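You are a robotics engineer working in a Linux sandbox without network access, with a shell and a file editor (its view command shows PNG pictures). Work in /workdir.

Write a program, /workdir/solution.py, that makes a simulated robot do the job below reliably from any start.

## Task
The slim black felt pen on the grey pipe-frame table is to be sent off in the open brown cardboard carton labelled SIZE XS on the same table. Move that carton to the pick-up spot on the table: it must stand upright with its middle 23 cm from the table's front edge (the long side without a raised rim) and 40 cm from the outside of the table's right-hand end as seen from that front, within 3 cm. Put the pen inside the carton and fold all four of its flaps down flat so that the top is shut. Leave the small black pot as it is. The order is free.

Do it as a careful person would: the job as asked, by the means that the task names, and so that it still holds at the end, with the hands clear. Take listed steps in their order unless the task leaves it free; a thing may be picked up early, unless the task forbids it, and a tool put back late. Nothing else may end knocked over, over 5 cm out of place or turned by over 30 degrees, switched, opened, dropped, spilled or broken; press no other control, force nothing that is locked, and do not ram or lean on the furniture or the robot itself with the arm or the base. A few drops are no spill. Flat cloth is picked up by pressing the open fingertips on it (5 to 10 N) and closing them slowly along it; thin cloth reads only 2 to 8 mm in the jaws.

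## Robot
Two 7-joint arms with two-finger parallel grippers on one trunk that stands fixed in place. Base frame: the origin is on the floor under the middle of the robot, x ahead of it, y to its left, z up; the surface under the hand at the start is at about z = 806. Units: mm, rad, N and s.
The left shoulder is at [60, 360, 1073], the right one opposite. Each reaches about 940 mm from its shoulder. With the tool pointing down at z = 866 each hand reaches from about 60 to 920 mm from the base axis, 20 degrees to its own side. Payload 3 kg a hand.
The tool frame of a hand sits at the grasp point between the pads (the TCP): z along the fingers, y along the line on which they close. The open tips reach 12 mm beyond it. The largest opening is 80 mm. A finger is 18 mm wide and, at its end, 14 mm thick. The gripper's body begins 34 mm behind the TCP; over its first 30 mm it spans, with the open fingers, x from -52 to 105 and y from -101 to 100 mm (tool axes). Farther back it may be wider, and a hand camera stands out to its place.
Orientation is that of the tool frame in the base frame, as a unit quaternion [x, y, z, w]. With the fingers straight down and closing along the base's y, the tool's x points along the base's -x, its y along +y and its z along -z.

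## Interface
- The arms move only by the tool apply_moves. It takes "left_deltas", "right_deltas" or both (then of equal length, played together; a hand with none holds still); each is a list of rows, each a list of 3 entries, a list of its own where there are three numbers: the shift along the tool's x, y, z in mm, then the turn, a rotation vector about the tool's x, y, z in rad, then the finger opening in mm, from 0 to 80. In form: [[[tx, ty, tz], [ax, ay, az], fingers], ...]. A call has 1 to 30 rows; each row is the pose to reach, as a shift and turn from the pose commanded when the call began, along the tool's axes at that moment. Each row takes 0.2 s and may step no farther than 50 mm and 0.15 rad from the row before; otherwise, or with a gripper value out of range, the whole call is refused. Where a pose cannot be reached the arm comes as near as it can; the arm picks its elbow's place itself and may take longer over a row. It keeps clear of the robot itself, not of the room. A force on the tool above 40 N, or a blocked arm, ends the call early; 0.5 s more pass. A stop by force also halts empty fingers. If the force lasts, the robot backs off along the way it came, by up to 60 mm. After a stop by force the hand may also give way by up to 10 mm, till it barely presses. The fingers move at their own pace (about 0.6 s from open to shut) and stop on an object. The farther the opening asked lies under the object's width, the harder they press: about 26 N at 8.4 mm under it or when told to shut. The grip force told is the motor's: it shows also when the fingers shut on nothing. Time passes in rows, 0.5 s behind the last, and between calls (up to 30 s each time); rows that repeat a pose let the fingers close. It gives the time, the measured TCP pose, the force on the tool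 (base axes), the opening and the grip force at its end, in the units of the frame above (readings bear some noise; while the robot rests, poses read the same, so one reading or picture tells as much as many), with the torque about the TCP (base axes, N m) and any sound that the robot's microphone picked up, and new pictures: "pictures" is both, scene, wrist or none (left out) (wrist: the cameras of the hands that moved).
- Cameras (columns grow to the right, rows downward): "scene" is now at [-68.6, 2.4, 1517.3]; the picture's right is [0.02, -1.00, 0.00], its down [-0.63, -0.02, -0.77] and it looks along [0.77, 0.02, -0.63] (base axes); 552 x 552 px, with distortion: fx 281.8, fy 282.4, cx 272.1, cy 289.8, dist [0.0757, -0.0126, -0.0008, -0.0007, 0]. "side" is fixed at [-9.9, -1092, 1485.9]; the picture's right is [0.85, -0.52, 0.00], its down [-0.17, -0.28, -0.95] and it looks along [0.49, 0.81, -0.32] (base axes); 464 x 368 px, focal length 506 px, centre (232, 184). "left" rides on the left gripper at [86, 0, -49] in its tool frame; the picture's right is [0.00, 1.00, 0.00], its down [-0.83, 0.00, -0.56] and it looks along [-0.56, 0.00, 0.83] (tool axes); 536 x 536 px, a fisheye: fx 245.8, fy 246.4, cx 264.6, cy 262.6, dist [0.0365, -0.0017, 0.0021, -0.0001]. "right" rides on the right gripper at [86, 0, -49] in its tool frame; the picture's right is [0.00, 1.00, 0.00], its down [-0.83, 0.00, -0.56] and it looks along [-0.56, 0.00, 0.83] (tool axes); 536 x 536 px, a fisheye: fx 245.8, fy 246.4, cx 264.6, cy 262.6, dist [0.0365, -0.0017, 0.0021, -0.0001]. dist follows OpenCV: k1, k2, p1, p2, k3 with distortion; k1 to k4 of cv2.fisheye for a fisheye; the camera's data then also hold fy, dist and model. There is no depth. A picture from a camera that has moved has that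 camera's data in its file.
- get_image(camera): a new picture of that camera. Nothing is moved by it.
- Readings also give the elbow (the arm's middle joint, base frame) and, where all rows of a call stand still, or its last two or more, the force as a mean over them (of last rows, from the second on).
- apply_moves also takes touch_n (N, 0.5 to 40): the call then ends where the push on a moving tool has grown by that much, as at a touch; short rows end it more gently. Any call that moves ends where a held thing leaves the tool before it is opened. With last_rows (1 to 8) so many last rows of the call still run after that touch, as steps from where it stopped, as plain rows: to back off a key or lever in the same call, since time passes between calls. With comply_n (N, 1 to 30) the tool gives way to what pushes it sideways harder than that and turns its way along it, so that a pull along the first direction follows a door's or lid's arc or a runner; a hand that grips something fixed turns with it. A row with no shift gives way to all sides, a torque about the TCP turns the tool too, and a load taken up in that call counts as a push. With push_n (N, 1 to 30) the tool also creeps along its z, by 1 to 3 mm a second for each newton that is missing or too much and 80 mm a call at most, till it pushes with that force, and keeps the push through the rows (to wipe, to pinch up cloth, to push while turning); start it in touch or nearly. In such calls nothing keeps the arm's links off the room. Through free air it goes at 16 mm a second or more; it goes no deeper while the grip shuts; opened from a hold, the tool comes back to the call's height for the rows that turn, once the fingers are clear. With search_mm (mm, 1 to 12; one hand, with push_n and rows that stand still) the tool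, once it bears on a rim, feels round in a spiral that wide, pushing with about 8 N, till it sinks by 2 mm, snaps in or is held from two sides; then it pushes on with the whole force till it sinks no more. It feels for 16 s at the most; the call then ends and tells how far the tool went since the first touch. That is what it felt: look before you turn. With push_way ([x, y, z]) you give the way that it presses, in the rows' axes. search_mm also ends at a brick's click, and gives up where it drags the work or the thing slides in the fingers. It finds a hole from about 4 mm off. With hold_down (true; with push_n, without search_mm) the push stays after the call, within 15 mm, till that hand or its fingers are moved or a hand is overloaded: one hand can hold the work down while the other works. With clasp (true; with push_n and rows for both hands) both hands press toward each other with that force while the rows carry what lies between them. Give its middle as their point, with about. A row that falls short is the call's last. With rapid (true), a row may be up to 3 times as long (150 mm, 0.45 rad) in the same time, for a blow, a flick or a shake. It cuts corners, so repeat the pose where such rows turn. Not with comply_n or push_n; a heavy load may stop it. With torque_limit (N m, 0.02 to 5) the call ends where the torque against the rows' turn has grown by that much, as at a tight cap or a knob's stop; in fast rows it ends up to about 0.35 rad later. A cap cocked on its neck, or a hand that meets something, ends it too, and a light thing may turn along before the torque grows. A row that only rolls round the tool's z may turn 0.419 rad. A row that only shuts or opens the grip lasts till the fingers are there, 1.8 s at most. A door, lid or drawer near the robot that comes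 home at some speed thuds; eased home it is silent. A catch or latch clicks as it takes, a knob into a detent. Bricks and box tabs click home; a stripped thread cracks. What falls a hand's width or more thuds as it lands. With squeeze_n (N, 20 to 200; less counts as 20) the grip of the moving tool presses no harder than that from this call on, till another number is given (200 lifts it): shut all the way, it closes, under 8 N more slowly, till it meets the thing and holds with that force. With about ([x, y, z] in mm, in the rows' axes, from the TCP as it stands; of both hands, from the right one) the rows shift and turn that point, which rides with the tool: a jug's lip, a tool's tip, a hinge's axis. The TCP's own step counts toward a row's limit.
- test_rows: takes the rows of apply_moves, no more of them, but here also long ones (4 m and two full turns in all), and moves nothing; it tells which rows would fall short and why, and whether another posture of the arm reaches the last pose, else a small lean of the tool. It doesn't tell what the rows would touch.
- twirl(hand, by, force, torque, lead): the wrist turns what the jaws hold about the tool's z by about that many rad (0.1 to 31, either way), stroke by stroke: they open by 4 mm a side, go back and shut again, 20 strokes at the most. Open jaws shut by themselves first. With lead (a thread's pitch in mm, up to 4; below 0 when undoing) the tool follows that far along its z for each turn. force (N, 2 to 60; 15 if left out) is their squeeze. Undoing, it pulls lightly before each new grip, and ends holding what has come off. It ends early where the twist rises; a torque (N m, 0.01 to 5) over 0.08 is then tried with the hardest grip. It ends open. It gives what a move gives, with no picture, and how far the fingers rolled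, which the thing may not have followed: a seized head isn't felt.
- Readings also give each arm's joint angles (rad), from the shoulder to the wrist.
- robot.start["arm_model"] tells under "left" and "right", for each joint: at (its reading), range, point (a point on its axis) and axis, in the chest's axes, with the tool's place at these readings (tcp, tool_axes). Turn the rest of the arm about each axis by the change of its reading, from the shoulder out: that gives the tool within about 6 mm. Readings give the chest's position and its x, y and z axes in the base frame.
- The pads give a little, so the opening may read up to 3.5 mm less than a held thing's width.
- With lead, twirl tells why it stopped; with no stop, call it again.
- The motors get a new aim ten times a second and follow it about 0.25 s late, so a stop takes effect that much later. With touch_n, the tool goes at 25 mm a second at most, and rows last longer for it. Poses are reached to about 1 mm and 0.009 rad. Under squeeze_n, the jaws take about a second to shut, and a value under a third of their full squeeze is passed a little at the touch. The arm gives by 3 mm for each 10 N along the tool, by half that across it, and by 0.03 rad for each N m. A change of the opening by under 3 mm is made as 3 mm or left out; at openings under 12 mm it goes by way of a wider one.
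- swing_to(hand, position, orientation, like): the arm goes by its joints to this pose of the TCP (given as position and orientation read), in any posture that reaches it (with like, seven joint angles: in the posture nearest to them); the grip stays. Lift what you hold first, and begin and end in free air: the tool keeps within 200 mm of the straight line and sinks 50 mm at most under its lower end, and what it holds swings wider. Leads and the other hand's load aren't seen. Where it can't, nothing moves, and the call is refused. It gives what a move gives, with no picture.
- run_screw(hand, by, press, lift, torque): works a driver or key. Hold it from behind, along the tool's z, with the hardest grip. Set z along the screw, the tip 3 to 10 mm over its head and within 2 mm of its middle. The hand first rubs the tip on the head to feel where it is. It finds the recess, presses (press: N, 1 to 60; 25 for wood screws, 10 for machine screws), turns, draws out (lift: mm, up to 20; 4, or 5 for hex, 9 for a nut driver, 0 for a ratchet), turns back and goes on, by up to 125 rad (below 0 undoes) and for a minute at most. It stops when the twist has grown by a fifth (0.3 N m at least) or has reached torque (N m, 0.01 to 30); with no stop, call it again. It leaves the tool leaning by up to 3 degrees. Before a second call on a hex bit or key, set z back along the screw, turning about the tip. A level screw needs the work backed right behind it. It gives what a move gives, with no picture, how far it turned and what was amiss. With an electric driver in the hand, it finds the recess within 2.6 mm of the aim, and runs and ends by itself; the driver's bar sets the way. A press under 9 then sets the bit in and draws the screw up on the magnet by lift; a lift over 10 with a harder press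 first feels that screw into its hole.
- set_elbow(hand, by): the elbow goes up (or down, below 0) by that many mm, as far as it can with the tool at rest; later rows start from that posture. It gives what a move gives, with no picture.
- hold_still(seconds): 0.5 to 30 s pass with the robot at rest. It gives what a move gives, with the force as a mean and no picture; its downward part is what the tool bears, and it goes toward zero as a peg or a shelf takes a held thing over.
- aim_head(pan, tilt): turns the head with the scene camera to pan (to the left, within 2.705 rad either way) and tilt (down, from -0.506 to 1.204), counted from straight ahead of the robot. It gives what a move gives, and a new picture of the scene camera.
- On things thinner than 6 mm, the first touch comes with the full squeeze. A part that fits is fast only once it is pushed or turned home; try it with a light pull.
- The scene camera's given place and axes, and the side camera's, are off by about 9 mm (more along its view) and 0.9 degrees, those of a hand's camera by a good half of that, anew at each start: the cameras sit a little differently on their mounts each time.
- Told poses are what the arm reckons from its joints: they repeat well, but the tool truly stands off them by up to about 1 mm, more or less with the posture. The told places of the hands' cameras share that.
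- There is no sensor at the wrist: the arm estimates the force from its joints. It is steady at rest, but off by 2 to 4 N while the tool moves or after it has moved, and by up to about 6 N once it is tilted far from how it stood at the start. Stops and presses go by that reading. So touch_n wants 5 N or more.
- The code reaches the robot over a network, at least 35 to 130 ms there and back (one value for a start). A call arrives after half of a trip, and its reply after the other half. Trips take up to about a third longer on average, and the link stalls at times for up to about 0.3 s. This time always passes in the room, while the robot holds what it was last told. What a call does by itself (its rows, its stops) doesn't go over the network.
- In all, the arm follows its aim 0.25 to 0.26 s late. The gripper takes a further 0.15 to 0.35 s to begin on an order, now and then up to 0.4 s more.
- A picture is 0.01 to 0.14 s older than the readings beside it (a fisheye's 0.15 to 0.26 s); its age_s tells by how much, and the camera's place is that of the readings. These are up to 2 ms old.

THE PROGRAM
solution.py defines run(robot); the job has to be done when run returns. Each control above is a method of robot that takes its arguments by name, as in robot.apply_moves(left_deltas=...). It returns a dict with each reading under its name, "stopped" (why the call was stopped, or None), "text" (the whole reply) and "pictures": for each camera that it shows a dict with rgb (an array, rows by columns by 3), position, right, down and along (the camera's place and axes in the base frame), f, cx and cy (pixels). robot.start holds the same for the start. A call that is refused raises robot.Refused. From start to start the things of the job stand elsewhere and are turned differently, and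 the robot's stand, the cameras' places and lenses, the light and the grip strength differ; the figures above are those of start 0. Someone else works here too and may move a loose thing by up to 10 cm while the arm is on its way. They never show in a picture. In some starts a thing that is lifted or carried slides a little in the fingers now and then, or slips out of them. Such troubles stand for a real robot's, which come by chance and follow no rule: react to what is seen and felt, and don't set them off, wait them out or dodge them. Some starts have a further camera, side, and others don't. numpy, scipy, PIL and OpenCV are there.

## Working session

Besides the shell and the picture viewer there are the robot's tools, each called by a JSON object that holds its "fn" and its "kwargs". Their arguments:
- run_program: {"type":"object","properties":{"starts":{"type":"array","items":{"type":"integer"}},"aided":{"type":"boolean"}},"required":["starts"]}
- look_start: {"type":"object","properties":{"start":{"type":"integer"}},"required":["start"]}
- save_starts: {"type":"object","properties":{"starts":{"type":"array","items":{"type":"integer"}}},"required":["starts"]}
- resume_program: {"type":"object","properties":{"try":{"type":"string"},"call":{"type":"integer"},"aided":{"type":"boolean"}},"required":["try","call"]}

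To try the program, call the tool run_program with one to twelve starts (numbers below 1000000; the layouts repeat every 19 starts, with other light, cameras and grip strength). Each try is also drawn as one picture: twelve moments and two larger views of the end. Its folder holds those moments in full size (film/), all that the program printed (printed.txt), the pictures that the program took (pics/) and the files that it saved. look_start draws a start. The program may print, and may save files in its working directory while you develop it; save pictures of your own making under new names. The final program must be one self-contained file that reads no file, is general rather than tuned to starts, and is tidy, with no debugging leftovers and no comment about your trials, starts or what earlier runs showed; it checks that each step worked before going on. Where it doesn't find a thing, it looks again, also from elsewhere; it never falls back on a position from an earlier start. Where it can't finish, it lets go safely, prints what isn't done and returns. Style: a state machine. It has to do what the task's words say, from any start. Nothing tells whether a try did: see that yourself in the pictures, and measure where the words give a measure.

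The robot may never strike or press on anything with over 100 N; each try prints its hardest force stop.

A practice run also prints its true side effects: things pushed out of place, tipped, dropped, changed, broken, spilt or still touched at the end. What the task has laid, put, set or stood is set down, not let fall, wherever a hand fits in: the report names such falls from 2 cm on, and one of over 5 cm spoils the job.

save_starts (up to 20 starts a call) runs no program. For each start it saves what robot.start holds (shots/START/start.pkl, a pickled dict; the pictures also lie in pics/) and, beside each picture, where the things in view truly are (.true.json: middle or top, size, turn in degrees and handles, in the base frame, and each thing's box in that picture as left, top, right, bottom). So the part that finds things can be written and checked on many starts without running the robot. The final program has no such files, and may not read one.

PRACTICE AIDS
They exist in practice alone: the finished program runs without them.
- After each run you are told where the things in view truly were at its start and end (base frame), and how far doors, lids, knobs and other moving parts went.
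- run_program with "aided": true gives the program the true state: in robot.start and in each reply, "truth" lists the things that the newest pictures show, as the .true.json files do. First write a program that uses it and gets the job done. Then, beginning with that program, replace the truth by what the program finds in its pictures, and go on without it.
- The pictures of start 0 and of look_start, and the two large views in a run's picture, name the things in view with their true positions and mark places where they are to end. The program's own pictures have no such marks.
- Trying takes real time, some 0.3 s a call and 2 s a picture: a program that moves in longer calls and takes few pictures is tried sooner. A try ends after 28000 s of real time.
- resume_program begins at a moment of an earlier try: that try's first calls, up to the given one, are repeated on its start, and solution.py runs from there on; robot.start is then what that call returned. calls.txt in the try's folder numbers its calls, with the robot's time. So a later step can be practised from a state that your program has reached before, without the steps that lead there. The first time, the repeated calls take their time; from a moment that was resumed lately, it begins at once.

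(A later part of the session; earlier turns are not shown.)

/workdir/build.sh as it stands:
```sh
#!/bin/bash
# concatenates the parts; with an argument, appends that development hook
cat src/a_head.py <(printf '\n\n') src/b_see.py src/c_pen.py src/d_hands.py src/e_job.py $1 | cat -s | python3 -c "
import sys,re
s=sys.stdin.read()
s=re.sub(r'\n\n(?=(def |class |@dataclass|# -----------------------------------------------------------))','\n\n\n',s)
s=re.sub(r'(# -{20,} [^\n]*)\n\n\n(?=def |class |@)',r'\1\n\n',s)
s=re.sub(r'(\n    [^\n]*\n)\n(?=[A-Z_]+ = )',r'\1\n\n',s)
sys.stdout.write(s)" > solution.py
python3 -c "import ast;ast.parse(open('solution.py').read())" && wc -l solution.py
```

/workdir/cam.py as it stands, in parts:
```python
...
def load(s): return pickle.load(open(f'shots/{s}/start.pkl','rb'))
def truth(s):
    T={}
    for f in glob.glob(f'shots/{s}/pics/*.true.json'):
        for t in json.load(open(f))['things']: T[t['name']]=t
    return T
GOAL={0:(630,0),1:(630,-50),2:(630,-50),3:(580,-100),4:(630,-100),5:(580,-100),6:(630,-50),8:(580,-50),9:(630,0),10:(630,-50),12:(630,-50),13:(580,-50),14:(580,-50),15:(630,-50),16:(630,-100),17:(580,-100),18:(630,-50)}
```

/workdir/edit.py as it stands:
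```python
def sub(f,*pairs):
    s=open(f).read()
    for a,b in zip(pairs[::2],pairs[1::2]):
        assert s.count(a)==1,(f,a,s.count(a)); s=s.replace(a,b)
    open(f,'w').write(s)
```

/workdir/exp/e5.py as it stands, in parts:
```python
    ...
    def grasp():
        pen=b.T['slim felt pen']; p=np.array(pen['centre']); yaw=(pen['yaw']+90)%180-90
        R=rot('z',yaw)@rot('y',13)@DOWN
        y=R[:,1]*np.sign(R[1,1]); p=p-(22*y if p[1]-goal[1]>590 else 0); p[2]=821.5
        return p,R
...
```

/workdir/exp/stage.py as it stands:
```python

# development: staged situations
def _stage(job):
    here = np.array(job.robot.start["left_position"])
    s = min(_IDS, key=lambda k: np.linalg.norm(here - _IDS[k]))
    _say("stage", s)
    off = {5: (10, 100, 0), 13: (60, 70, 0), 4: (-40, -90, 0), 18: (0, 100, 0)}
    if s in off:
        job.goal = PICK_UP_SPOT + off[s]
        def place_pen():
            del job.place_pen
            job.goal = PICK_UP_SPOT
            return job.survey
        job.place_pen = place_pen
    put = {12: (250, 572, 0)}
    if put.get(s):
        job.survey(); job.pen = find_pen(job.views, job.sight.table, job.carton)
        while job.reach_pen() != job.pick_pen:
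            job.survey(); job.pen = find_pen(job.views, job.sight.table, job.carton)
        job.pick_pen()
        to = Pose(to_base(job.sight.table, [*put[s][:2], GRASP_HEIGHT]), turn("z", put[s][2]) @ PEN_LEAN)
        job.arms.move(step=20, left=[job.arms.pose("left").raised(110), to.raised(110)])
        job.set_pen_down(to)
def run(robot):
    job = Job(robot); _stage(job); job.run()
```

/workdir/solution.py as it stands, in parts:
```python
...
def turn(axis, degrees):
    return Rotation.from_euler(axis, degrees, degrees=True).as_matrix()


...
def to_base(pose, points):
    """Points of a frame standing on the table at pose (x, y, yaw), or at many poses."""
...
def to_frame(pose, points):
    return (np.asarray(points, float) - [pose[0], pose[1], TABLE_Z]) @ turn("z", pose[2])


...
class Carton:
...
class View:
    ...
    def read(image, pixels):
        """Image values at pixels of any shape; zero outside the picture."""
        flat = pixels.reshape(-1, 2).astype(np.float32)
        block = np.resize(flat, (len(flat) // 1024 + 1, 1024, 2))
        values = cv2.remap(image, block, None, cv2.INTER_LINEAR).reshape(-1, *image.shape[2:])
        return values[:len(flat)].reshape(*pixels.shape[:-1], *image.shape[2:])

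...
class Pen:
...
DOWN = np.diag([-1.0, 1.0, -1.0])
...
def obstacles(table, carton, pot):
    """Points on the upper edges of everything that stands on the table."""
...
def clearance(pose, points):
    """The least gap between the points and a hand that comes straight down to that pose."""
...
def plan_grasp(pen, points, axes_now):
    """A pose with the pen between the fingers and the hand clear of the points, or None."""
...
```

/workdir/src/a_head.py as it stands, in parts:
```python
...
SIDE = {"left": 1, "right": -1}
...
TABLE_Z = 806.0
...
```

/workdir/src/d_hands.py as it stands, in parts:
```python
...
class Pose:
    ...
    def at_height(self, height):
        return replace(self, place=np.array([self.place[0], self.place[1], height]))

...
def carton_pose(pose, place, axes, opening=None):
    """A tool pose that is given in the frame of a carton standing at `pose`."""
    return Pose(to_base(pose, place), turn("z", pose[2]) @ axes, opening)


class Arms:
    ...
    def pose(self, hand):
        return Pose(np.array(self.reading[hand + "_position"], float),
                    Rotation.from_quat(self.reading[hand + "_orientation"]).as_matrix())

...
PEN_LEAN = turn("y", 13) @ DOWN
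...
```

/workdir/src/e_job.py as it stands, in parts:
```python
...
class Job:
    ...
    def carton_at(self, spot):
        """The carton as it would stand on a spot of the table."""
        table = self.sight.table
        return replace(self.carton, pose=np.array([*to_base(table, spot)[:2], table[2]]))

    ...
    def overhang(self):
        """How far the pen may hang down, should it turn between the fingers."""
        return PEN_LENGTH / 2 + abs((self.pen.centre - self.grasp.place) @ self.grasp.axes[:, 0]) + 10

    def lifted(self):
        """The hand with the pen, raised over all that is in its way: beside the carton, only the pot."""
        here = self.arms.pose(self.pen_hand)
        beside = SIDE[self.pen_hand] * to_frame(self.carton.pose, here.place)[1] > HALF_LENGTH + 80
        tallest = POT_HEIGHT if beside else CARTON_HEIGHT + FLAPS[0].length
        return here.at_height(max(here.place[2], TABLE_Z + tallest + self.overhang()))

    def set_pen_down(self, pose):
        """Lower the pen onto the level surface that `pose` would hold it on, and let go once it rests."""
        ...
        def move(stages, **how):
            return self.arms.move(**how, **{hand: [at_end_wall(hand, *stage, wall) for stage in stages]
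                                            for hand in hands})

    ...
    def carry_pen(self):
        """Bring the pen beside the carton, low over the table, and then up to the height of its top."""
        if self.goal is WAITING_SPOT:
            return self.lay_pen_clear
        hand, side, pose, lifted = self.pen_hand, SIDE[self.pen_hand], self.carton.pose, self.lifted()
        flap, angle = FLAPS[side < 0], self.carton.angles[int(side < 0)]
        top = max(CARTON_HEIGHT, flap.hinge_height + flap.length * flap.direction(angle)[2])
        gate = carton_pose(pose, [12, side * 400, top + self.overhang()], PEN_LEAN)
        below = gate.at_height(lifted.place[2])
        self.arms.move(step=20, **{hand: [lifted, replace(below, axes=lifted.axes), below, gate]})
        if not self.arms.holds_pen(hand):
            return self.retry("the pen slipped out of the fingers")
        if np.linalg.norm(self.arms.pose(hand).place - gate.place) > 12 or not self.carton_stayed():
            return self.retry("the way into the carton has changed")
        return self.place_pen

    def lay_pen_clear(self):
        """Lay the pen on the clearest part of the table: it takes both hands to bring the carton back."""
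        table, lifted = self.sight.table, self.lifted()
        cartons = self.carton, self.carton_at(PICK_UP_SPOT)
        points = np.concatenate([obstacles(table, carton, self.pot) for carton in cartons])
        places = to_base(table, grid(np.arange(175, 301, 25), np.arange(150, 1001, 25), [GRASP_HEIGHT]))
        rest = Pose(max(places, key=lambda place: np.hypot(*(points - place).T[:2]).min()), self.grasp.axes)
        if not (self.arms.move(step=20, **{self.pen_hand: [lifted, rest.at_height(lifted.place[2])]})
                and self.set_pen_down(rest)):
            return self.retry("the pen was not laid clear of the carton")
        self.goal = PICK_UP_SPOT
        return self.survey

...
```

```bash
cd /workdir && sed -n 14,50p runs/027_start5/log.txt | cut -c1-230; echo ......; grep -v "^   t=" runs/027_start12/log.txt | cut -c1-170 | head -70
```

```text
move_carton -> survey
   t=34.7 True  left [ 479.7  329.7 1289.8] err [-0.3 -0.3 -0.2] F [0.9, -1.1, -1.6] w 80.0 q [ 0.2 -0.4 -0.1  1.9 -0.   1.6  0.1] right [ 480.  -329.7 1289.2] err [ 0.   0.3 -0.8] F [0.1, -1.4, -1.8] w 80.0 q [ 0.1 -0.4 -0.   1.9
   look Carton(pose=array([584.4,  -2.1,  -0. ]), angles=array([197.8, 197.8, 114. , 101.6])) [0.69, 0.77] [ 349.1 -500.5   -0. ]
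survey -> choose
   pen Pen(centre=array([424. , 532.9, 812.5]), yaw=np.float64(-139.60135150717338))
choose -> reach_pen
   t=41.9 True  left [ 443.4  510.5 1164.9] err [ 0.6 -0.3 -0.1] F [2.1, -0.2, -0.4] w 80.0 q [ 0.5 -0.8 -0.7  2.4 -0.6  1.3 -2.3]
   t=44.3 True  left [441.9 510.7 951.5] err [-0.9 -0.1  0. ] F [-0.5, 0.7, 0.5] w 80.0 q [ 0.6 -0.5 -1.   2.7 -0.9  0.6 -2.1]
   pen Pen(centre=array([427. , 532.9, 812.5]), yaw=np.float64(-139.7132190326388))
   t=48.9 True  left [445.7 510.2 866.4] err [-0.  -0.6 -0.1] F [0.7, 0.0, 0.7] w 80.0 q [ 1.   0.  -1.4  2.8 -0.2  0.1 -2.6]
   pen Pen(centre=array([428.6, 532.7, 812.5]), yaw=np.float64(-139.2966165341907))
reach_pen -> pick_pen
   t=52.5 True  left [447.6 510.5 821.5] err [ 0.1 -0.2  0. ] F [0.8, -0.7, 0.0] w 80.0 q [ 0.2  0.2 -0.5  2.8  0.3 -0.  -2.9]
   t=54.3 True  left [447.8 510.7 821.5] err [0.2 0.2 0. ] F [0.9, -0.4, -0.2] w 12.7 q [ 0.2  0.2 -0.5  2.8  0.3 -0.  -2.9]
pick_pen -> carry_pen
   t=61.2 True  left [596.2 397.9 928.9] err [-0.2 -0.  -0.1] F [0.1, -1.0, -0.9] w 12.7 q [ 1.1  0.6 -1.2  2.1  0.5  1.  -1.2]
   t=65.0 True  left [ 596.2  399.  1099.3] err [-0.2  1.1  0.3] F [1.4, -0.7, -2.0] w 12.7 q [ 1.2  0.6 -1.5  1.8  0.5  1.6 -0.5]
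   moved False
carry_pen -> place_pen
   t=66.3 True  left [ 597.   398.9 1164.8] err [ 0.8 -0.1 -0.2] F [0.3, -0.3, 1.0] w 12.7 q [ 1.2  0.5 -1.6  1.7  0.5  1.7 -0.4]
   t=67.9 True  left [ 480.   330.4 1289.9] err [ 0.   0.4 -0.1] F [1.1, -0.8, -0.3] w 12.7 q [ 1.9  0.8 -2.3  1.9  0.6  1.8 -0.5] right [ 480.4 -330.1 1289.6] err [ 0.4 -0.1 -0.4] F [1.1, -0.6, -0.7] w 80.0 q [ 0.1 -0.4 -0.   1.9
   look Carton(pose=array([584.7,  -2.6,  -0.1]), angles=array([197.7, 197.7, 114.3, 115.1])) [0.54, 0.78] [ 349.2 -500.6   -0.1]
survey -> choose
choose -> lay_pen_clear
   t=78.2 True  left [ 526.1  448.8 1290.9] err [ 0.6 -0.4  1. ] F [-2.4, -2.4, -0.1] w 12.7 q [ 2.2  0.5 -2.5  1.9  0.2  1.4 -2.8]
   t=96.8 True  left [524.7 447.1 841.1] err [-0.8 -2.1 -0.4] F [0.3, -1.1, 0.9] w 12.7 q [ 2.1 -0.3 -2.4  2.5 -1.1  0.4 -1.8]
   t=100.6 False stopped in row 17 (left hand): the force on the tool changed by as much as was asked; the  left [525.2 447.3 821.6] err [0.5 0.2 6.1] F [0.6, -1.0, 2.0] w 12.7 q [ 2.2 -0.4 -2.5  2.5 -1.2  0.3 -1.7]
   t=102.1 True  left [524.7 447.3 821.9] err [-0.5  0.  -0.7] F [0.3, -0.5, 0.9] w 39.6 q [ 2.1 -0.4 -2.5  2.5 -1.2  0.3 -1.7]
lay_pen_clear -> survey
   t=105.2 True  left [ 522.9  448.9 1165.4] err [-1.8  1.6  0.4] F [-1.1, -0.2, -2.3] w 39.6 q [ 2.1  0.6 -2.4  2.3  0.3  1.1 -2.9]
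   t=110.0 True  left [ 480.8  329.6 1289.4] err [ 0.8 -0.4 -0.6] F [1.0, -0.6, -1.0] w 79.6 q [ 1.7  1.  -2.3  1.9  0.7  1.9 -0.6] right [ 479.9 -330.1 1289.7] err [-0.1 -0.1 -0.3] F [0.7, -1.2, -0.7] w 80.0 q [ 0.1 -0.4 -0.   1.
   look Carton(pose=array([585.4,  -2.3,  -0.1]), angles=array([197.8, 197.6, 114.4, 115.4])) [0.67, 0.77] [ 349.4 -500.8   -0.1]
survey -> choose
choose -> move_carton
   t=122.0 True  left [ 585.1  131.8 1164.9] err [-0.4 -0.9 -0.1] F [0.6, -0.7, 0.6] w 79.6 q [ 0.3 -0.   0.   1.9  0.2  1.2 -1.3] right [ 584.5 -136.8 1164.7] err [-0.8  0.5 -0.3] F [-0.5, -1.2, -0.5] w 80.0 q [ 0.4 -0.  -0.   1.
   look Carton(pose=array([587.3,  -1.4,  -0.1]), angles=array([197.7, 197.8, 118.8, 113.1])) [0.7, 0.71] [ 348.9 -500.3   -0.1]
   t=128.2 True  left [ 587.6  119.4 1066.9] err [ 0.   0.8 -0.1] F [2.1, 0.6, 0.3] w 79.6 q [ 0.4  0.1  0.   2.   0.2  1.  -1.3] right [ 587.2 -121.4 1067.3] err [ 0.1 -0.   0.3] F [1.1, -1.8, -0.1] w 80.0 q [ 0.4  0.1 -0.   2.  
......
stage 12
   look Carton(pose=array([ 696.3, -255.4,   -0.2]), angles=array([197. , 197.3, 114.4, 112.4])) [0.74, 0.75] [ 396.1 -452.4   -0.1]
survey -> choose
   pen Pen(centre=array([464.3, 337.5, 812.5]), yaw=np.float64(95.68141739848636))
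   pen Pen(centre=array([469.6, 337.9, 812.5]), yaw=np.float64(95.7411372807351))
   pen Pen(centre=array([469.6, 338.4, 812.5]), yaw=np.float64(96.25164918155733))
reach_pen -> pick_pen
pick_pen -> carry_pen
   look Carton(pose=array([ 696.3, -255.7,   -0.1]), angles=array([198.4, 197.4, 113.4, 112.3])) [0.76, 0.75] [ 395.5 -452.6   -0.1]
survey -> choose
choose -> move_carton
   look Carton(pose=array([ 700.2, -254.2,   -0.4]), angles=array([198.5, 197.9, 115.7, 113.1])) [0.76, 0.75] [ 399.8 -450.5   -0.2]
   moved False
   moved False
move_carton -> survey
   look Carton(pose=array([ 699.3, -167.5,   -0.3]), angles=array([198.6, 197.6, 114.1, 112.6])) [0.77, 0.78] [ 400.  -450.1   -0.1]
survey -> choose
choose -> move_carton
   look Carton(pose=array([ 701.1, -166.6,   -0.4]), angles=array([200.3, 197.7, 114.1, 113.2])) [0.56, 0.68] [ 400.  -450.1   -0.2]
   moved False
   moved False
move_carton -> survey
   look Carton(pose=array([630.4, -51.8,  -0.2]), angles=array([199.2, 197.6, 114.5, 113.6])) [0.73, 0.78] [ 399.8 -450.4   -0.1]
survey -> choose
   pen None
choose -> look_around
   look Carton(pose=array([634.5, -51.4,  -0.1]), angles=array([198.6, 197.1, 111.6, 118.8])) [0.76, 0.73] [ 400.9 -450.4   -0.1]
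look_around -> choose
   pen None
choose -> look_around
   look Carton(pose=array([630.7, -51.5,  -0.2]), angles=array([199. , 196.4, 114.7, 142.1])) [0.68, 0.75] [ 401.  -450.2   -0.1]
look_around -> choose
   pen Pen(centre=array([644.2, 118.3, 812.5]), yaw=np.float64(-178.8030614075037))
choose -> reach_pen
reach_pen -> make_room
make_room -> move_carton
   look Carton(pose=array([630.9, -51.5,  -0.2]), angles=array([200.6, 197.5, 115.2, 112.8])) [0.62, 0.67] [ 401.6 -450.4   -0.1]
   moved False
   moved False
move_carton -> survey
   look Carton(pose=array([ 580.3, -239.8,   -0.3]), angles=array([199.4, 197.4, 115.2, 115. ])) [0.71, 0.74] [ 400.9 -450.    -0.1]
survey -> choose
   pen Pen(centre=array([648. , 120.4, 812.5]), yaw=np.float64(-179.67151407062525))
choose -> reach_pen
   pen Pen(centre=array([651.6, 121.3, 812.5]), yaw=np.float64(179.91221998170073))
   pen None
reach_pen -> survey
   look Carton(pose=array([ 581.3, -240.3,   -0.3]), angles=array([199.3, 197.7, 115.3, 115.5])) [0.73, 0.74] [ 401.3 -450.5   -0.1]
survey -> choose
   pen Pen(centre=array([729. ,  77.3, 812.5]), yaw=np.float64(-179.9922365818199))
choose -> reach_pen
   pen Pen(centre=array([730.3,  79.4, 812.5]), yaw=np.float64(179.99473558784268))
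   pen Pen(centre=array([731.6,  80. , 812.5]), yaw=np.float64(-179.81861403142975))
reach_pen -> pick_pen
pick_pen -> carry_pen
carry_pen -> lay_pen_clear
lay_pen_clear -> survey
   look Carton(pose=array([ 581.2, -240.3,   -0.3]), angles=array([199.6, 197.5, 115.6, 115.5])) [0.72, 0.75] [ 401.4 -450.6   -0. ]
survey -> choose
choose -> move_carton
   look Carton(pose=array([ 582. , -238.1,   -0.2]), angles=array([200.9, 197.3, 114.9, 113.2])) [0.49, 0.67] [ 401.9 -450.1   -0. ]
   moved False
   moved False
move_carton -> survey
   look Carton(pose=array([630.4, -51.1,  -0.2]), angles=array([199.5, 197.8, 114.6, 113.4])) [0.72, 0.78] [ 401.2 -449.6   -0. ]
survey -> choose
   pen Pen(centre=array([556.7, 401.7, 812.5]), yaw=np.float64(-178.9674825280601))
choose -> reach_pen
   pen Pen(centre=array([563.4, 403.4, 812.5]), yaw=np.float64(-179.38072835124507))
   pen Pen(centre=array([560.9, 403.3, 812.5]), yaw=np.float64(-179.27404381867356))
```

```bash
cd /workdir && for d in runs/01[1-3]* runs/020* runs/022*; do n=$(cat $d/printed.txt | grep -v "^Done" | sort | uniq -c | tr '\n' ';' | cut -c1-200); [ -n "$n" ] && echo "$d $n"; done; ls runs | grep -c "01[1-3]_\|020_\|022_"; ls shots | tr '\n' ' '; ls *.py | tr '\n' ' '; ls shots/0 shots/0/pics; python3 -c "
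import json;print(json.dumps(json.load(open('shots/0/pics/000_scene.true.json')))[:1500])"
```

```text
runs/011_start38       8 Looking again, as the carton is not where it was.;      1 Not done: the pen is not in the carton; the left flap is not shut; the right flap is not shut; the back flap is not shut; the front fl
runs/012_start43       1 Not done: the pen is not in the carton; the left flap is not shut; the right flap is not shut; the back flap is not shut; the front flap is not shut.;
runs/012_start44       1 Looking again, as the pen is not where it was.;
runs/013_start43       1 Looking again, as the pen slipped out of the fingers.;
runs/013_start48       1 Looking again, as the pen is not where it was.;
runs/013_start52       1 Looking again, as the pen is not where it was.;      1 Looking again, as the pen slipped out of the fingers.;
runs/013_start53       1 Looking from elsewhere.;
runs/020_start60       1 Looking again, as the pen is not where it was.;
runs/020_start61       1 Looking again, as the pen slipped out of the fingers.;
runs/020_start62      12 Looking again, as the pen is not where it was.;      1 Not done: the pen is not in the carton; the left flap is not shut; the right flap is not shut; the back flap is not shut; the front flap 
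runs/020_start63      10 Looking again, as the pen did not get over the carton.;      1 Looking again, as the pen is not where it was.;      1 Looking again, as the pen slipped out of the fingers.;      1 Not done: th
runs/020_start66       1 Looking again, as the pen did not get over the carton.;
runs/022_start77       2 Looking again, as the pen slipped out of the fingers.;      1 Looking from elsewhere.;
runs/022_start79       2 Looking again, as the pen slipped out of the fingers.;
46
0 1 10 11 12 13 14 15 16 17 18 2 3 4 5 6 7 8 9 cam.py edit.py kin.py mk_data.py mk_data2.py mk_pen.py mk_pen2.py reach.py sheet.py solution.py summ.py t_cal.py t_cal2.py t_dbg.py t_first.py t_floor.py t_hang.py t_in.py t_looks.py t_moves.py t_one.py t_pen.py t_pen2.py t_pen3.py t_pen4.py t_plan.py t_prof.py t_replay.py t_see.py t_seq.py t_slips.py t_tab.py t_tab2.py shots/0:
pics
start.pkl

shots/0/pics:
000_left.json
000_left.png
000_left.true.json
000_right.json
000_right.png
000_right.true.json
000_scene.json
000_scene.png
000_scene.true.json
000_side.json
000_side.png
000_side.true.json
{"time_s": 0.0, "things": [{"name": "packing carton", "centre": [632.0, -164.0, 913.0], "size": [320.0, 242.0, 215.0], "yaw": -90.0, "tilt": 0, "foot_top_z": [806.0, 1021.0], "box": [274, 257, 394, 357]}, {"name": "pipe table", "top": [630.0, -120.0, 806.0], "size": [440.0, 360.0], "yaw": -90.0}, {"name": "slim felt pen", "centre": [593.0, 532.0, 813.0], "size": [130.0, 13.0, 13.0], "yaw": -178.0, "tilt": 0, "foot_top_z": [806.0, 819.0], "box": [105, 317, 126, 348]}, {"name": "left flap", "centre": [632.0, 50.0, 1003.0], "handles": [[632.0, 100.0, 985.0]], "moves": "turns", "axis": [-1.0, 0.0, 0.0], "pivot": [632.0, -6.0, 1020.0], "now": 198.1, "shut_open": [0.0, 112.0], "box": [238, 258, 277, 311]},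 {"name": "right flap", "centre": [632.0, -378.0, 1003.0], "handles": [[632.0, -429.0, 985.0]], "moves": "turns", "axis": [1.0, 0.0, 0.0], "pivot": [632.0, -322.0, 1020.0], "now": 198.1, "shut_open": [0.0, 112.0], "box": [372, 259, 431, 315]}, {"name": "front flap", "centre": [485.0, -164.0, 1076.0], "handles": [[465.0, -164.0, 1124.0]], "moves": "turns", "axis": [0.0, -1.0, 0.0], "pivot": [511.0, -164.0, 1022.0], "now": 114.0, "shut_open": [0.0, 112.0], "box": [277, 281, 415, 306]}, {"name": "back flap", "centre": [779.0, -164.0, 1076.0], "handles": [[799.0, -164.0, 1124.0]], "moves": "turns", "axis": [0.0, 1.0, 0.0], "pivot": [753.0, -164.0, 1022.0], "now": 114.0, "shut_open": [0.0, 112.0], "box": [277, 219, 375, 258]}]}
```

```bash
cd /workdir && cat t_plan.py | head -50; for d in runs/012_start44 runs/013_start48 runs/013_start52 runs/020_start60 runs/020_start63 runs/027_start12 runs/021_start*; do echo $d; grep "pen Pen\|pen None\|pick_pen ->" $d/log.txt | sed 's/np.float64//; s/Pen(centre=array//' | cut -c1-70 | head -7; done
```

```text
import sys
exec(open('solution.py').read().split('# development log')[0])
import cam
cam.GOAL.update({7:(630,-100),11:(580,-50)})
POT={0:(372,983),1:(428,1008),2:(407,1020),3:(288,1023),4:(320,1023),5:(372,975),6:(329,1024),7:(319,1022),8:(312,1024),9:(360,1080),10:(372,1069),11:(365,1076),12:(310,1015),13:(371,1074),14:(370,982),15:(413,1010),16:(369,1068),17:(415,1016),18:(324,1022)}
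rng=np.random.default_rng(0); tot=collections.Counter()
for s in range(19):
    g=np.array(cam.GOAL[s],float); table=np.r_[g-[230,400],0]; c=Carton(np.r_[g,0],np.array([198,198,114,114.])); up=Carton(np.r_[g,0],np.array([95,198,114,114.]))
    pot=to_base(table,[*POT[s],23]); p=cam.truth(s)['slim felt pen']; pen=Pen(np.array(p['centre']),p['yaw'])
    O=obstacles(table,c,pot); O2=obstacles(table,up,pot); G=plan_grasp(pen,O,DOWN); res=collections.Counter()
    for k in range(30):
        a=rng.uniform(0,6.283); q=Pen(pen.centre+rng.uniform(40,100)*np.array([np.cos(a),np.sin(a),0]),pen.yaw)
        e=to_frame(table,q.centre+np.outer([-65,0,65],turn('z',q.yaw)[:,0]))
        if (e[:,0]<20).any() or (e[:,0]>450).any() or (e[:,1]>1112).any() or np.linalg.norm(e[:,:2]-POT[s],axis=1).min()<45: continue
        res['ok' if plan_grasp(q,O,DOWN) else 'flap' if plan_grasp(q,O2,DOWN) else 'none']+=1
    tot+=res
    print(s,None if G is None else (np.round((G.place-pen.centre)[:2]),round(float(np.degrees(np.arctan2(-G.axes[1,0],-G.axes[0,0])))),round(clearance(G,O))),dict(res))
print(tot)
runs/012_start44
   pen ([570. , 513. , 812.5]), yaw=(-170.41402928075723)) 0.84
   pen ([572.1, 515.9, 812.5]), yaw=(-170.38153723929207)) 1.00
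   pen ([619.7, 492.6, 812.5]), yaw=(-170.97459651733038)) 1.00
   pen ([633.7, 489.9, 812.5]), yaw=(-171.17719752421195)) 0.73
   pen ([633. , 492. , 812.5]), yaw=(-170.88079904383133)) 1.00
   pen ([633.5, 491.9, 812.5]), yaw=(-170.67757086979773)) 1.00
pick_pen -> carry_pen
runs/013_start48
   pen ([579.9, 473.7, 812.5]), yaw=(54.237983331597306)) 0.91
   pen ([576.2, 477. , 812.5]), yaw=(54.420860330221764)) 1.00
   pen ([619.3, 512.5, 812.5]), yaw=(54.22005611668657)) 1.00
   pen ([628.6, 516.6, 812.5]), yaw=(53.856930298549244)) 0.92
   pen ([624.5, 521.5, 812.5]), yaw=(54.20670915910981)) 1.00
   pen ([623.4, 520.6, 812.5]), yaw=(53.632439287333554)) 1.00
pick_pen -> carry_pen
runs/013_start52
   pen ([458.8, 565. , 812.5]), yaw=(-178.66387379205867)) 0.84
   pen ([476.8, 565.9, 812.5]), yaw=(179.45622569193003)) 0.99
   pen ([526.4, 512.8, 812.5]), yaw=(-177.1429097623047)) 0.99
   pen ([513.7, 513.5, 812.5]), yaw=(-174.04915008815632)) 0.78
   pen ([530. , 514. , 812.5]), yaw=(-176.4644640997131)) 0.96
   pen ([528.7, 515.5, 812.5]), yaw=(-177.25902780607024)) 0.98
pick_pen -> carry_pen
runs/020_start60
   pen ([469.6, 324.3, 812.5]), yaw=(100.18037313949544))
   pen ([473.3, 323.7, 812.5]), yaw=(100.49797316103235))
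   pen ([494.6, 286.2, 812.5]), yaw=(100.70760174190893))
   pen ([501.5, 252.4, 812.5]), yaw=(99.75026191584146))
   pen ([500.3, 252. , 812.5]), yaw=(99.72110933231423))
   pen ([500.2, 253.1, 812.5]), yaw=(100.06608691934956))
pick_pen -> carry_pen
runs/020_start63
   pen ([571.1, 517.2, 812.5]), yaw=(-170.478101553886))
   pen ([571.3, 519.4, 812.5]), yaw=(-170.3485665132514))
   pen ([614.6, 488.2, 812.5]), yaw=(-166.75702926641276))
   pen ([618. , 486.4, 812.5]), yaw=(-165.93289771121314))
   pen ([617.5, 489.1, 812.5]), yaw=(-165.79741476014942))
   pen ([618.8, 490. , 812.5]), yaw=(-166.02347626721408))
pick_pen -> carry_pen
runs/027_start12
   pen ([464.3, 337.5, 812.5]), yaw=(95.68141739848636))
   pen ([469.6, 337.9, 812.5]), yaw=(95.7411372807351))
   pen ([469.6, 338.4, 812.5]), yaw=(96.25164918155733))
pick_pen -> carry_pen
   pen None
   pen None
   pen ([644.2, 118.3, 812.5]), yaw=(-178.8030614075037))
runs/021_start0
   pen ([591.3, 530.1, 812.5]), yaw=(-178.47824162431186))
   pen ([596.1, 530. , 812.5]), yaw=(-178.18240951024384))
   pen ([596.4, 530.7, 812.5]), yaw=(-178.026898735521))
pick_pen -> carry_pen
   pen ([592.8, 226.1, 812.5]), yaw=(-159.69753714979862))
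   pen ([593.4, 227. , 812.5]), yaw=(-159.69109773655188))
   pen ([595.5, 228.7, 812.5]), yaw=(-159.5834931960906))
runs/021_start12
   pen ([463.9, 338.3, 812.5]), yaw=(95.69121017684917))
   pen ([468.8, 337.8, 812.5]), yaw=(95.55325420972757))
   pen ([469.6, 337.2, 812.5]), yaw=(95.96387185708564))
pick_pen -> carry_pen
   pen None
   pen None
   pen None
runs/021_start16
   pen ([478.5, 375.9, 812.5]), yaw=(-157.3015850546512))
   pen ([479.5, 379.2, 812.5]), yaw=(-157.56489180131612))
   pen ([478.6, 380.2, 812.5]), yaw=(-157.33760432903256))
pick_pen -> carry_pen
   pen ([629.3, 181. , 812.5]), yaw=(179.67997427157127))
   pen ([628.8, 179.6, 812.5]), yaw=(179.36877695002042))
   pen ([629.6, 183.5, 812.5]), yaw=(179.0884779359091))
runs/021_start17
   pen ([616.7, 362.4, 812.5]), yaw=(137.37316711597597))
   pen ([618.3, 366.8, 812.5]), yaw=(137.24385736469304))
   pen ([619. , 366.6, 812.5]), yaw=(137.4505643192896))
pick_pen -> carry_pen
   pen ([593.6, 155. , 812.5]), yaw=(-174.33342369201767))
   pen ([598.3, 154.1, 812.5]), yaw=(-174.64278424138973))
   pen ([598.9, 155.4, 812.5]), yaw=(-174.7659979749585))
runs/021_start4
   pen ([642.9, 388.4, 812.5]), yaw=(-142.09554367165052))
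   pen ([647.8, 392.7, 812.5]), yaw=(-143.18691128540505))
   pen ([644.6, 393.2, 812.5]), yaw=(-143.5755728898819))
pick_pen -> carry_pen
   pen ([638. , 197.7, 812.5]), yaw=(172.38421812574452))
   pen ([639.4, 197.4, 812.5]), yaw=(172.29542634583407))
   pen ([642.6, 199.2, 812.5]), yaw=(171.98636717022563))
runs/021_start9
   pen ([636.4, 485.4, 812.5]), yaw=(132.6389580472977))
   pen ([639.1, 486.2, 812.5]), yaw=(132.68764317282407))
   pen ([637.9, 487.3, 812.5]), yaw=(132.90802224018654))
pick_pen -> carry_pen
   pen ([630. , 354. , 812.5]), yaw=(171.83473328306215))
   pen ([632.2, 353.8, 812.5]), yaw=(171.87255507464374))
   pen ([633.5, 355.8, 812.5]), yaw=(171.31444251886123))
```

```bash
cd /workdir && export OMP_NUM_THREADS=1 OPENBLAS_NUM_THREADS=1 && cat > t_plan2.py <<'E'
import sys
exec(open('solution.py').read().split('# development log')[0])
import cam
cam.GOAL.update({7:(630,-100),11:(580,-50)})
POT={0:(372,983),1:(428,1008),2:(407,1020),3:(288,1023),4:(320,1023),5:(372,975),6:(329,1024),7:(319,1022),8:(312,1024),9:(360,1080),10:(372,1069),11:(365,1076),12:(310,1015),13:(371,1074),14:(370,982),15:(413,1010),16:(369,1068),17:(415,1016),18:(324,1022)}
rng=np.random.default_rng(0); tot=collections.Counter()
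for s in range(19):
    g=np.array(cam.GOAL[s],float); table=np.r_[g-[230,400],0]; c=Carton(np.r_[g,0],np.array([198,198,114,114.])); up=Carton(np.r_[g-[50,190],0],np.array([198,198,114,114.]))
    pot=to_base(table,[*POT[s],23]); p=cam.truth(s)['slim felt pen']; pen=Pen(np.array(p['centre']),p['yaw'])
    O=obstacles(table,c,pot); O2=obstacles(table,up,pot); G=plan_grasp(pen,O,DOWN); res=collections.Counter(); bad=[]
    for k in range(40):
        a=rng.uniform(0,6.283); q=Pen(pen.centre+rng.uniform(55,100)*np.array([np.cos(a),np.sin(a),0]),pen.yaw)
        e=to_frame(table,q.centre+np.outer([-65,0,65],turn('z',q.yaw)[:,0]))
        if (e[:,0]<20).any() or (e[:,0]>450).any() or (e[:,1]>1112).any() or np.linalg.norm(e[:,:2]-POT[s],axis=1).min()<45: continue
        r='ok' if plan_grasp(q,O,DOWN) else 'wait' if plan_grasp(q,O2,DOWN) else 'none'
        res[r]+=1
        if r=='none': bad.append((int(1117.5-e[1,1]),int(np.linalg.norm(e[:,:2]-POT[s],axis=1).min())))
    tot+=res
    print(s,to_frame(table,pen.centre)[:2].round(),pen.yaw,None if G is None else (np.round((G.place-pen.centre)@turn('z',pen.yaw))[:2],round(float(np.degrees(np.arctan2(-G.axes[1,0],-G.axes[0,0])))),round(clearance(G,O))),dict(res),bad[:5])
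print(tot)
E
python3 t_plan2.py
```

```text
0 [193. 932.] -178.0 (array([0., 0.]), 2, 68) {'ok': 39} []
1 [153. 897.] -176.0 (array([0., 0.]), 4, 108) {'ok': 33} []
2 [270. 840.] -50.0 (array([0., 0.]), -50, 26) {'ok': 40} []
3 [120. 824.] -80.0 (array([0., 0.]), -80, 41) {'ok': 36, 'wait': 2} []
4 [242. 895.] 38.0 (array([0., 0.]), 38, 47) {'ok': 34} []
5 [  76. 1032.] 40.0 (array([  0., -29.]), -140, 15) {'ok': 11, 'none': 1} [(48, 213)]
6 [171. 967.] -170.0 (array([0., 0.]), 10, 35) {'ok': 32, 'none': 5} [(60, 69), (53, 106), (72, 121), (65, 74), (64, 118)]
7 [135. 850.] -153.0 (array([0., 0.]), 27, 57) {'ok': 35} []
8 [111. 848.] -56.0 (array([0., 0.]), -56, 42) {'ok': 35} []
9 [238. 883.] 132.0 (array([0., 0.]), -48, 55) {'ok': 40} []
10 [177. 924.] -125.0 (array([0., 0.]), 55, 56) {'ok': 40} []
11 [ 67. 891.] -152.0 (array([0., 0.]), 28, 78) {'ok': 11} []
12 [ 69. 789.] 96.0 (array([0., 0.]), 96, 29) {'ok': 26, 'wait': 1} []
13 [176. 976.] -68.0 (array([0., 0.]), -68, 37) {'ok': 33} []
14 [ 125. 1012.] 0.0 (array([  0., -22.]), 0, 26) {'ok': 18, 'none': 8} [(43, 145), (37, 170), (29, 224), (10, 197), (21, 217)]
15 [107. 774.] -177.0 (array([ -0., -22.]), 3, 25) {'wait': 8, 'ok': 10} []
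16 [ 73. 874.] 22.0 (array([0., 0.]), 22, 95) {'ok': 14} []
17 [270. 867.] -43.0 (array([0., 0.]), -43, 43) {'ok': 40} []
18 [108. 981.] 57.0 (array([0., 0.]), -123, 35) {'ok': 26} []
Counter({'ok': 553, 'none': 14, 'wait': 11})
```

```bash
cd /workdir && PYTHONPATH=. python3 - <<'E'
from edit import sub
sub('src/e_job.py','''        table, lifted = self.sight.table, self.lifted()
''','''        table = self.sight.table
''',
'''.T[:2]).min()), self.grasp.axes)
        if not (self.arms.move(step=20, **{self.pen_hand: [lifted, rest.at_height(lifted.place[2])]})
                and self.set_pen_down(rest)):
''','''.T[:2]).min()), PEN_LEAN)
        if not (self.arms.move(step=20, **{self.pen_hand: self.way_to(rest)}) and self.set_pen_down(rest)):
''',
'''    def lifted(self):
        """The hand with the pen, raised over all that is in its way: beside the carton, only the pot."""
        here = self.arms.pose(self.pen_hand)
''','''    def way_to(self, pose):
        """Waypoints for the pen: up over all that is in its way, across, and only then turned like `pose`."""
        here = self.arms.pose(self.pen_hand)
''',
'''        return here.at_height(max(here.place[2], TABLE_Z + tallest + self.overhang()))
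''','''        height = max(here.place[2], TABLE_Z + tallest + self.overhang())
        return [here.at_height(height), replace(pose, axes=here.axes).at_height(height), pose.at_height(height)]
''',
'''        hand, side, pose, lifted = self.pen_hand, SIDE[self.pen_hand], self.carton.pose, self.lifted()
''','''        hand, side = self.pen_hand, SIDE[self.pen_hand]
''',
'''        gate = carton_pose(pose, [12, side * 400, top + self.overhang()], PEN_LEAN)
        below = gate.at_height(lifted.place[2])
        self.arms.move(step=20, **{hand: [lifted, replace(below, axes=lifted.axes), below, gate]})
''','''        gate = carton_pose(self.carton.pose, [12, side * 400, top + self.overhang()], PEN_LEAN)
        self.arms.move(step=20, **{hand: self.way_to(gate) + [gate]})
''',
'"""Bring the pen beside the carton, low over the table, and then up to the height of its top."""','"""Bring the pen beside the carton, low over the table, and then up over the height of its top."""')
E
sed -n '/def overhang/,/def survey/p;/def carry_pen/,/def place_pen/p' src/e_job.py; ./build.sh "exp/hook.py exp/ids.py exp/stage.py"
```

```text
    def overhang(self):
        """How far the pen may hang down, should it turn between the fingers."""
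        return PEN_LENGTH / 2 + abs((self.pen.centre - self.grasp.place) @ self.grasp.axes[:, 0]) + 10

    def way_to(self, pose):
        """Waypoints for the pen: up over all that is in its way, across, and only then turned like `pose`."""
        here = self.arms.pose(self.pen_hand)
        beside = SIDE[self.pen_hand] * to_frame(self.carton.pose, here.place)[1] > HALF_LENGTH + 80
        tallest = POT_HEIGHT if beside else CARTON_HEIGHT + FLAPS[0].length
        height = max(here.place[2], TABLE_Z + tallest + self.overhang())
        return [here.at_height(height), replace(pose, axes=here.axes).at_height(height), pose.at_height(height)]

    def set_pen_down(self, pose):
        """Lower the pen onto the level surface that `pose` would hold it on, and let go once it rests."""
        hand, arms = self.pen_hand, self.arms
        arms.move(step=20, touch=12, **{hand: [pose.raised(20)]})
        for touch, leeway in ((6, 6), (12, 15)):
            if not arms.holds_pen(hand) or arms.pose(hand).place[2] > pose.place[2] + 70:
                return False
            arms.feel_down(hand, pose.place[2] - 6, touch)
            if arms.pose(hand).place[2] < pose.place[2] + leeway:
                arms.grip(hand, OPEN / 2, rise=1)
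                return True
        return False

    # ------------------------------------------------------------ states: looking and choosing

    def survey(self):
    def carry_pen(self):
        """Bring the pen beside the carton, low over the table, and then up over the height of its top."""
        if self.goal is WAITING_SPOT:
            return self.lay_pen_clear
        hand, side = self.pen_hand, SIDE[self.pen_hand]
        flap, angle = FLAPS[side < 0], self.carton.angles[int(side < 0)]
        top = max(CARTON_HEIGHT, flap.hinge_height + flap.length * flap.direction(angle)[2])
        gate = carton_pose(self.carton.pose, [12, side * 400, top + self.overhang()], PEN_LEAN)
        self.arms.move(step=20, **{hand: self.way_to(gate) + [gate]})
        if not self.arms.holds_pen(hand):
            return self.retry("the pen slipped out of the fingers")
        if np.linalg.norm(self.arms.pose(hand).place - gate.place) > 12 or not self.carton_stayed():
            return self.retry("the way into the carton has changed")
        return self.place_pen

    def lay_pen_clear(self):
        """Lay the pen on the clearest part of the table: it takes both hands to bring the carton back."""
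        table = self.sight.table
        cartons = self.carton, self.carton_at(PICK_UP_SPOT)
        points = np.concatenate([obstacles(table, carton, self.pot) for carton in cartons])
        places = to_base(table, grid(np.arange(175, 301, 25), np.arange(150, 1001, 25), [GRASP_HEIGHT]))
        rest = Pose(max(places, key=lambda place: np.hypot(*(points - place).T[:2]).min()), PEN_LEAN)
        if not (self.arms.move(step=20, **{self.pen_hand: self.way_to(rest)}) and self.set_pen_down(rest)):
            return self.retry("the pen was not laid clear of the carton")
        self.goal = PICK_UP_SPOT
        return self.survey

    def place_pen(self):
1107 solution.py
```

{"fn": "run_program", "kwargs": {"starts": [5,12,18], "aided": true}}

```text
start 5: the program ran to its end; ended at 278 s after 126 calls; force stops 0; side effects: none; picture: runs/028_start5/film.png
truly, at the start (base frame, mm): packing carton middle [554.0, -236.0, 913.0], turned -90.0 degrees; pipe table top [580.0, -220.0, 806.0], turned -90.0 degrees; slim felt pen middle [426.0, 532.0, 813.0], turned 40.0 degrees; left flap middle [554.0, -22.0, 1003.0], turned to 198.1 degrees (shut 0.0, open 112.0); right flap middle [554.0, -450.0, 1003.0], turned to 198.1 degrees (shut 0.0, open 112.0); front flap middle [407.0, -236.0, 1076.0], turned to 114.0 degrees (shut 0.0, open 112.0); back flap middle [701.0, -236.0, 1076.0], turned to 114.0 degrees (shut 0.0, open 112.0)
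truly, at the end (base frame, mm): packing carton middle [579.0, -100.0, 913.0], turned -90.0 degrees; slim felt pen middle [590.0, -63.0, 819.0], turned -180.0 degrees; left flap middle [579.0, -1.0, 1019.0], turned to -0.0 degrees (shut 0.0, open 112.0); right flap middle [579.0, -200.0, 1019.0], turned to -0.0 degrees (shut 0.0, open 112.0); front flap middle [518.0, -100.0, 1023.0], turned to -0.0 degrees (shut 0.0, open 112.0); back flap middle [640.0, -100.0, 1023.0], turned to -0.0 degrees (shut 0.0, open 112.0)
truly, parts that move: left flap turns from 0 (shut) to 112 (open) degrees: 198.1 at the start, -0 to 198.3 on the way, -0 at the end; right flap turns from 0 (shut) to 112 (open) degrees: 198.1 at the start, -0 to 198.5 on the way, -0 at the end; front flap turns from 0 (shut) to 112 (open) degrees: 114 at the start, -0 to 114.4 on the way, -0 at the end; back flap turns from 0 (shut) to 112 (open) degrees: 114 at the start, -0 to 114.4 on the way, -0 at the end
Done: the shut carton with the pen stands 1 mm from the pick-up spot.

start 12: the program ran to its end; ended at 348 s after 169 calls; force stops 0; side effects: none; picture: runs/028_start12/film.png
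truly, at the start (base frame, mm): packing carton middle [701.0, -252.0, 913.0], turned -90.0 degrees; slim felt pen middle [469.0, 339.0, 813.0], turned 96.0 degrees; left flap middle [701.0, -38.0, 1003.0], turned to 198.1 degrees (shut 0.0, open 112.0); right flap middle [701.0, -466.0, 1003.0], turned to 198.1 degrees (shut 0.0, open 112.0); front flap middle [554.0, -252.0, 1076.0], turned to 114.0 degrees (shut 0.0, open 112.0); back flap middle [848.0, -252.0, 1076.0], turned to 114.0 degrees (shut 0.0, open 112.0)
truly, at the end (base frame, mm): packing carton middle [629.0, -51.0, 913.0], turned -90.0 degrees; slim felt pen middle [640.0, -10.0, 819.0], turned -179.0 degrees; left flap middle [629.0, 49.0, 1019.0], turned to -0.0 degrees (shut 0.0, open 112.0); right flap middle [629.0, -150.0, 1019.0], turned to -0.0 degrees (shut 0.0, open 112.0); front flap middle [568.0, -51.0, 1023.0], turned to -0.0 degrees (shut 0.0, open 112.0); back flap middle [690.0, -51.0, 1023.0], turned to -0.0 degrees (shut 0.0, open 112.0)
truly, parts that move: left flap turns from 0 (shut) to 112 (open) degrees: 198.1 at the start, -0 to 200 on the way, -0 at the end; right flap turns from 0 (shut) to 112 (open) degrees: 198.1 at the start, -0 to 198.7 on the way, -0 at the end; front flap turns from 0 (shut) to 112 (open) degrees: 114 at the start, -0 to 116.1 on the way, -0 at the end; back flap turns from 0 (shut) to 112 (open) degrees: 114 at the start, -0 to 114.5 on the way, -0 at the end
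Looking from elsewhere.
Looking from elsewhere.
Done: the shut carton with the pen stands 1 mm from the pick-up spot.

start 18: the program ran to its end; ended at 279 s after 123 calls; force stops 0; side effects: none; picture: runs/028_start18/film.png
truly, at the start (base frame, mm): packing carton middle [643.0, -135.0, 913.0], turned -90.0 degrees; pipe table top [630.0, -170.0, 806.0], turned -90.0 degrees; slim felt pen middle [508.0, 531.0, 813.0], turned 57.0 degrees; left flap middle [643.0, 79.0, 1003.0], turned to 198.1 degrees (shut 0.0, open 112.0); right flap middle [643.0, -349.0, 1003.0], turned to 198.1 degrees (shut 0.0, open 112.0); front flap middle [496.0, -135.0, 1076.0], turned to 114.0 degrees (shut 0.0, open 112.0); back flap middle [790.0, -135.0, 1076.0], turned to 114.0 degrees (shut 0.0, open 112.0)
truly, at the end (base frame, mm): packing carton middle [628.0, -49.0, 913.0], turned -90.0 degrees; slim felt pen middle [639.0, -11.0, 819.0], turned -180.0 degrees; right flap middle [629.0, -149.0, 1019.0], turned to -0.0 degrees (shut 0.0, open 112.0); front flap middle [567.0, -49.0, 1023.0], turned to -0.0 degrees (shut 0.0, open 112.0); back flap middle [689.0, -49.0, 1023.0], turned to -0.0 degrees (shut 0.0, open 112.0)
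truly, parts that move: left flap turns from 0 (shut) to 112 (open) degrees: 198.1 at the start, -0 to 198.3 on the way, -0 at the end; right flap turns from 0 (shut) to 112 (open) degrees: 198.1 at the start, -0 to 198.5 on the way, -0 at the end; front flap turns from 0 (shut) to 112 (open) degrees: 114 at the start, -0 to 118.1 on the way, -0 at the end; back flap turns from 0 (shut) to 112 (open) degrees: 114 at the start, -0 to 114.4 on the way, -0 at the end
Done: the shut carton with the pen stands 2 mm from the pick-up spot.
```

```bash
cd /workdir && ./build.sh && awk 'length>120{print FILENAME": "FNR": "length}' solution.py; grep -n "open(\|pickle\|truth\|development\|start [0-9]" solution.py; python3 -m pyflakes solution.py 2>&1 | head; python3 - <<'E'
import ast,re,collections
s=open('/workdir/solution.py').read(); t=ast.parse(s)
names=[n.name for n in ast.walk(t) if isinstance(n,(ast.FunctionDef,ast.ClassDef))]
names+= [x.id for n in t.body if isinstance(n,ast.Assign) for tt in n.targets for x in ast.walk(tt) if isinstance(x,ast.Name)]
print([n for n in names if len(re.findall(r'\b'+n+r'\b',s))<2])
E
grep -n -B3 "^# -----" solution.py | head -70; cp solution.py final_v23.py
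```

```text
1058 solution.py
python3.13: No module named pyflakes
[]
63-    return (np.asarray(points, float) - [pose[0], pose[1], TABLE_Z]) @ turn("z", pose[2])
64-
65-
66:# ---------------------------------------------------------------- shapes of the things
--
173-    return along_edges([(corner, corner + v), (corner + v, corner + u + v), (corner + u + v, corner + u)], spacing)
174-
175-
176:# ---------------------------------------------------------------- pictures
--
287-        return found, self.contrast(found, normals, 1.5, of_card) * (merit[best] > 0)
288-
289-
290:# ---------------------------------------------------------------- the table and the carton
--
477-        agree = (np.abs(rest) < 1.2) & (weights > 0.2)
478-        shares = [agree[owners == owner].sum() / max(60, (owners == owner).sum()) for owner in (0, 1)]
479-        return Fit(state + step, information, np.array(shares))
480:# ---------------------------------------------------------------- the pen and the pot
--
559-    return chart.places[score > 0.97 * score.max()].mean(0) if score.max() > 0.5 else None
560-
561-
562:# ---------------------------------------------------------------- the hands
--
662-                                                           orientation=[0, 1, 0, 0], like=PARK_POSTURE.tolist())
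663-
664-
665:# ---------------------------------------------------------------- grasping the pen
--
703-    return max(choices, key=lambda choice: choice[0])[1] if choices else None
704-
705-
706:# ---------------------------------------------------------------- moving the carton and its flaps
--
753-         Fold(FLAPS[2], "right", 90, (-10, -10), OPEN, -110), Fold(FLAPS[3], "right", 0, (0, 25)))
754-
755-
756:# ---------------------------------------------------------------- the job
```

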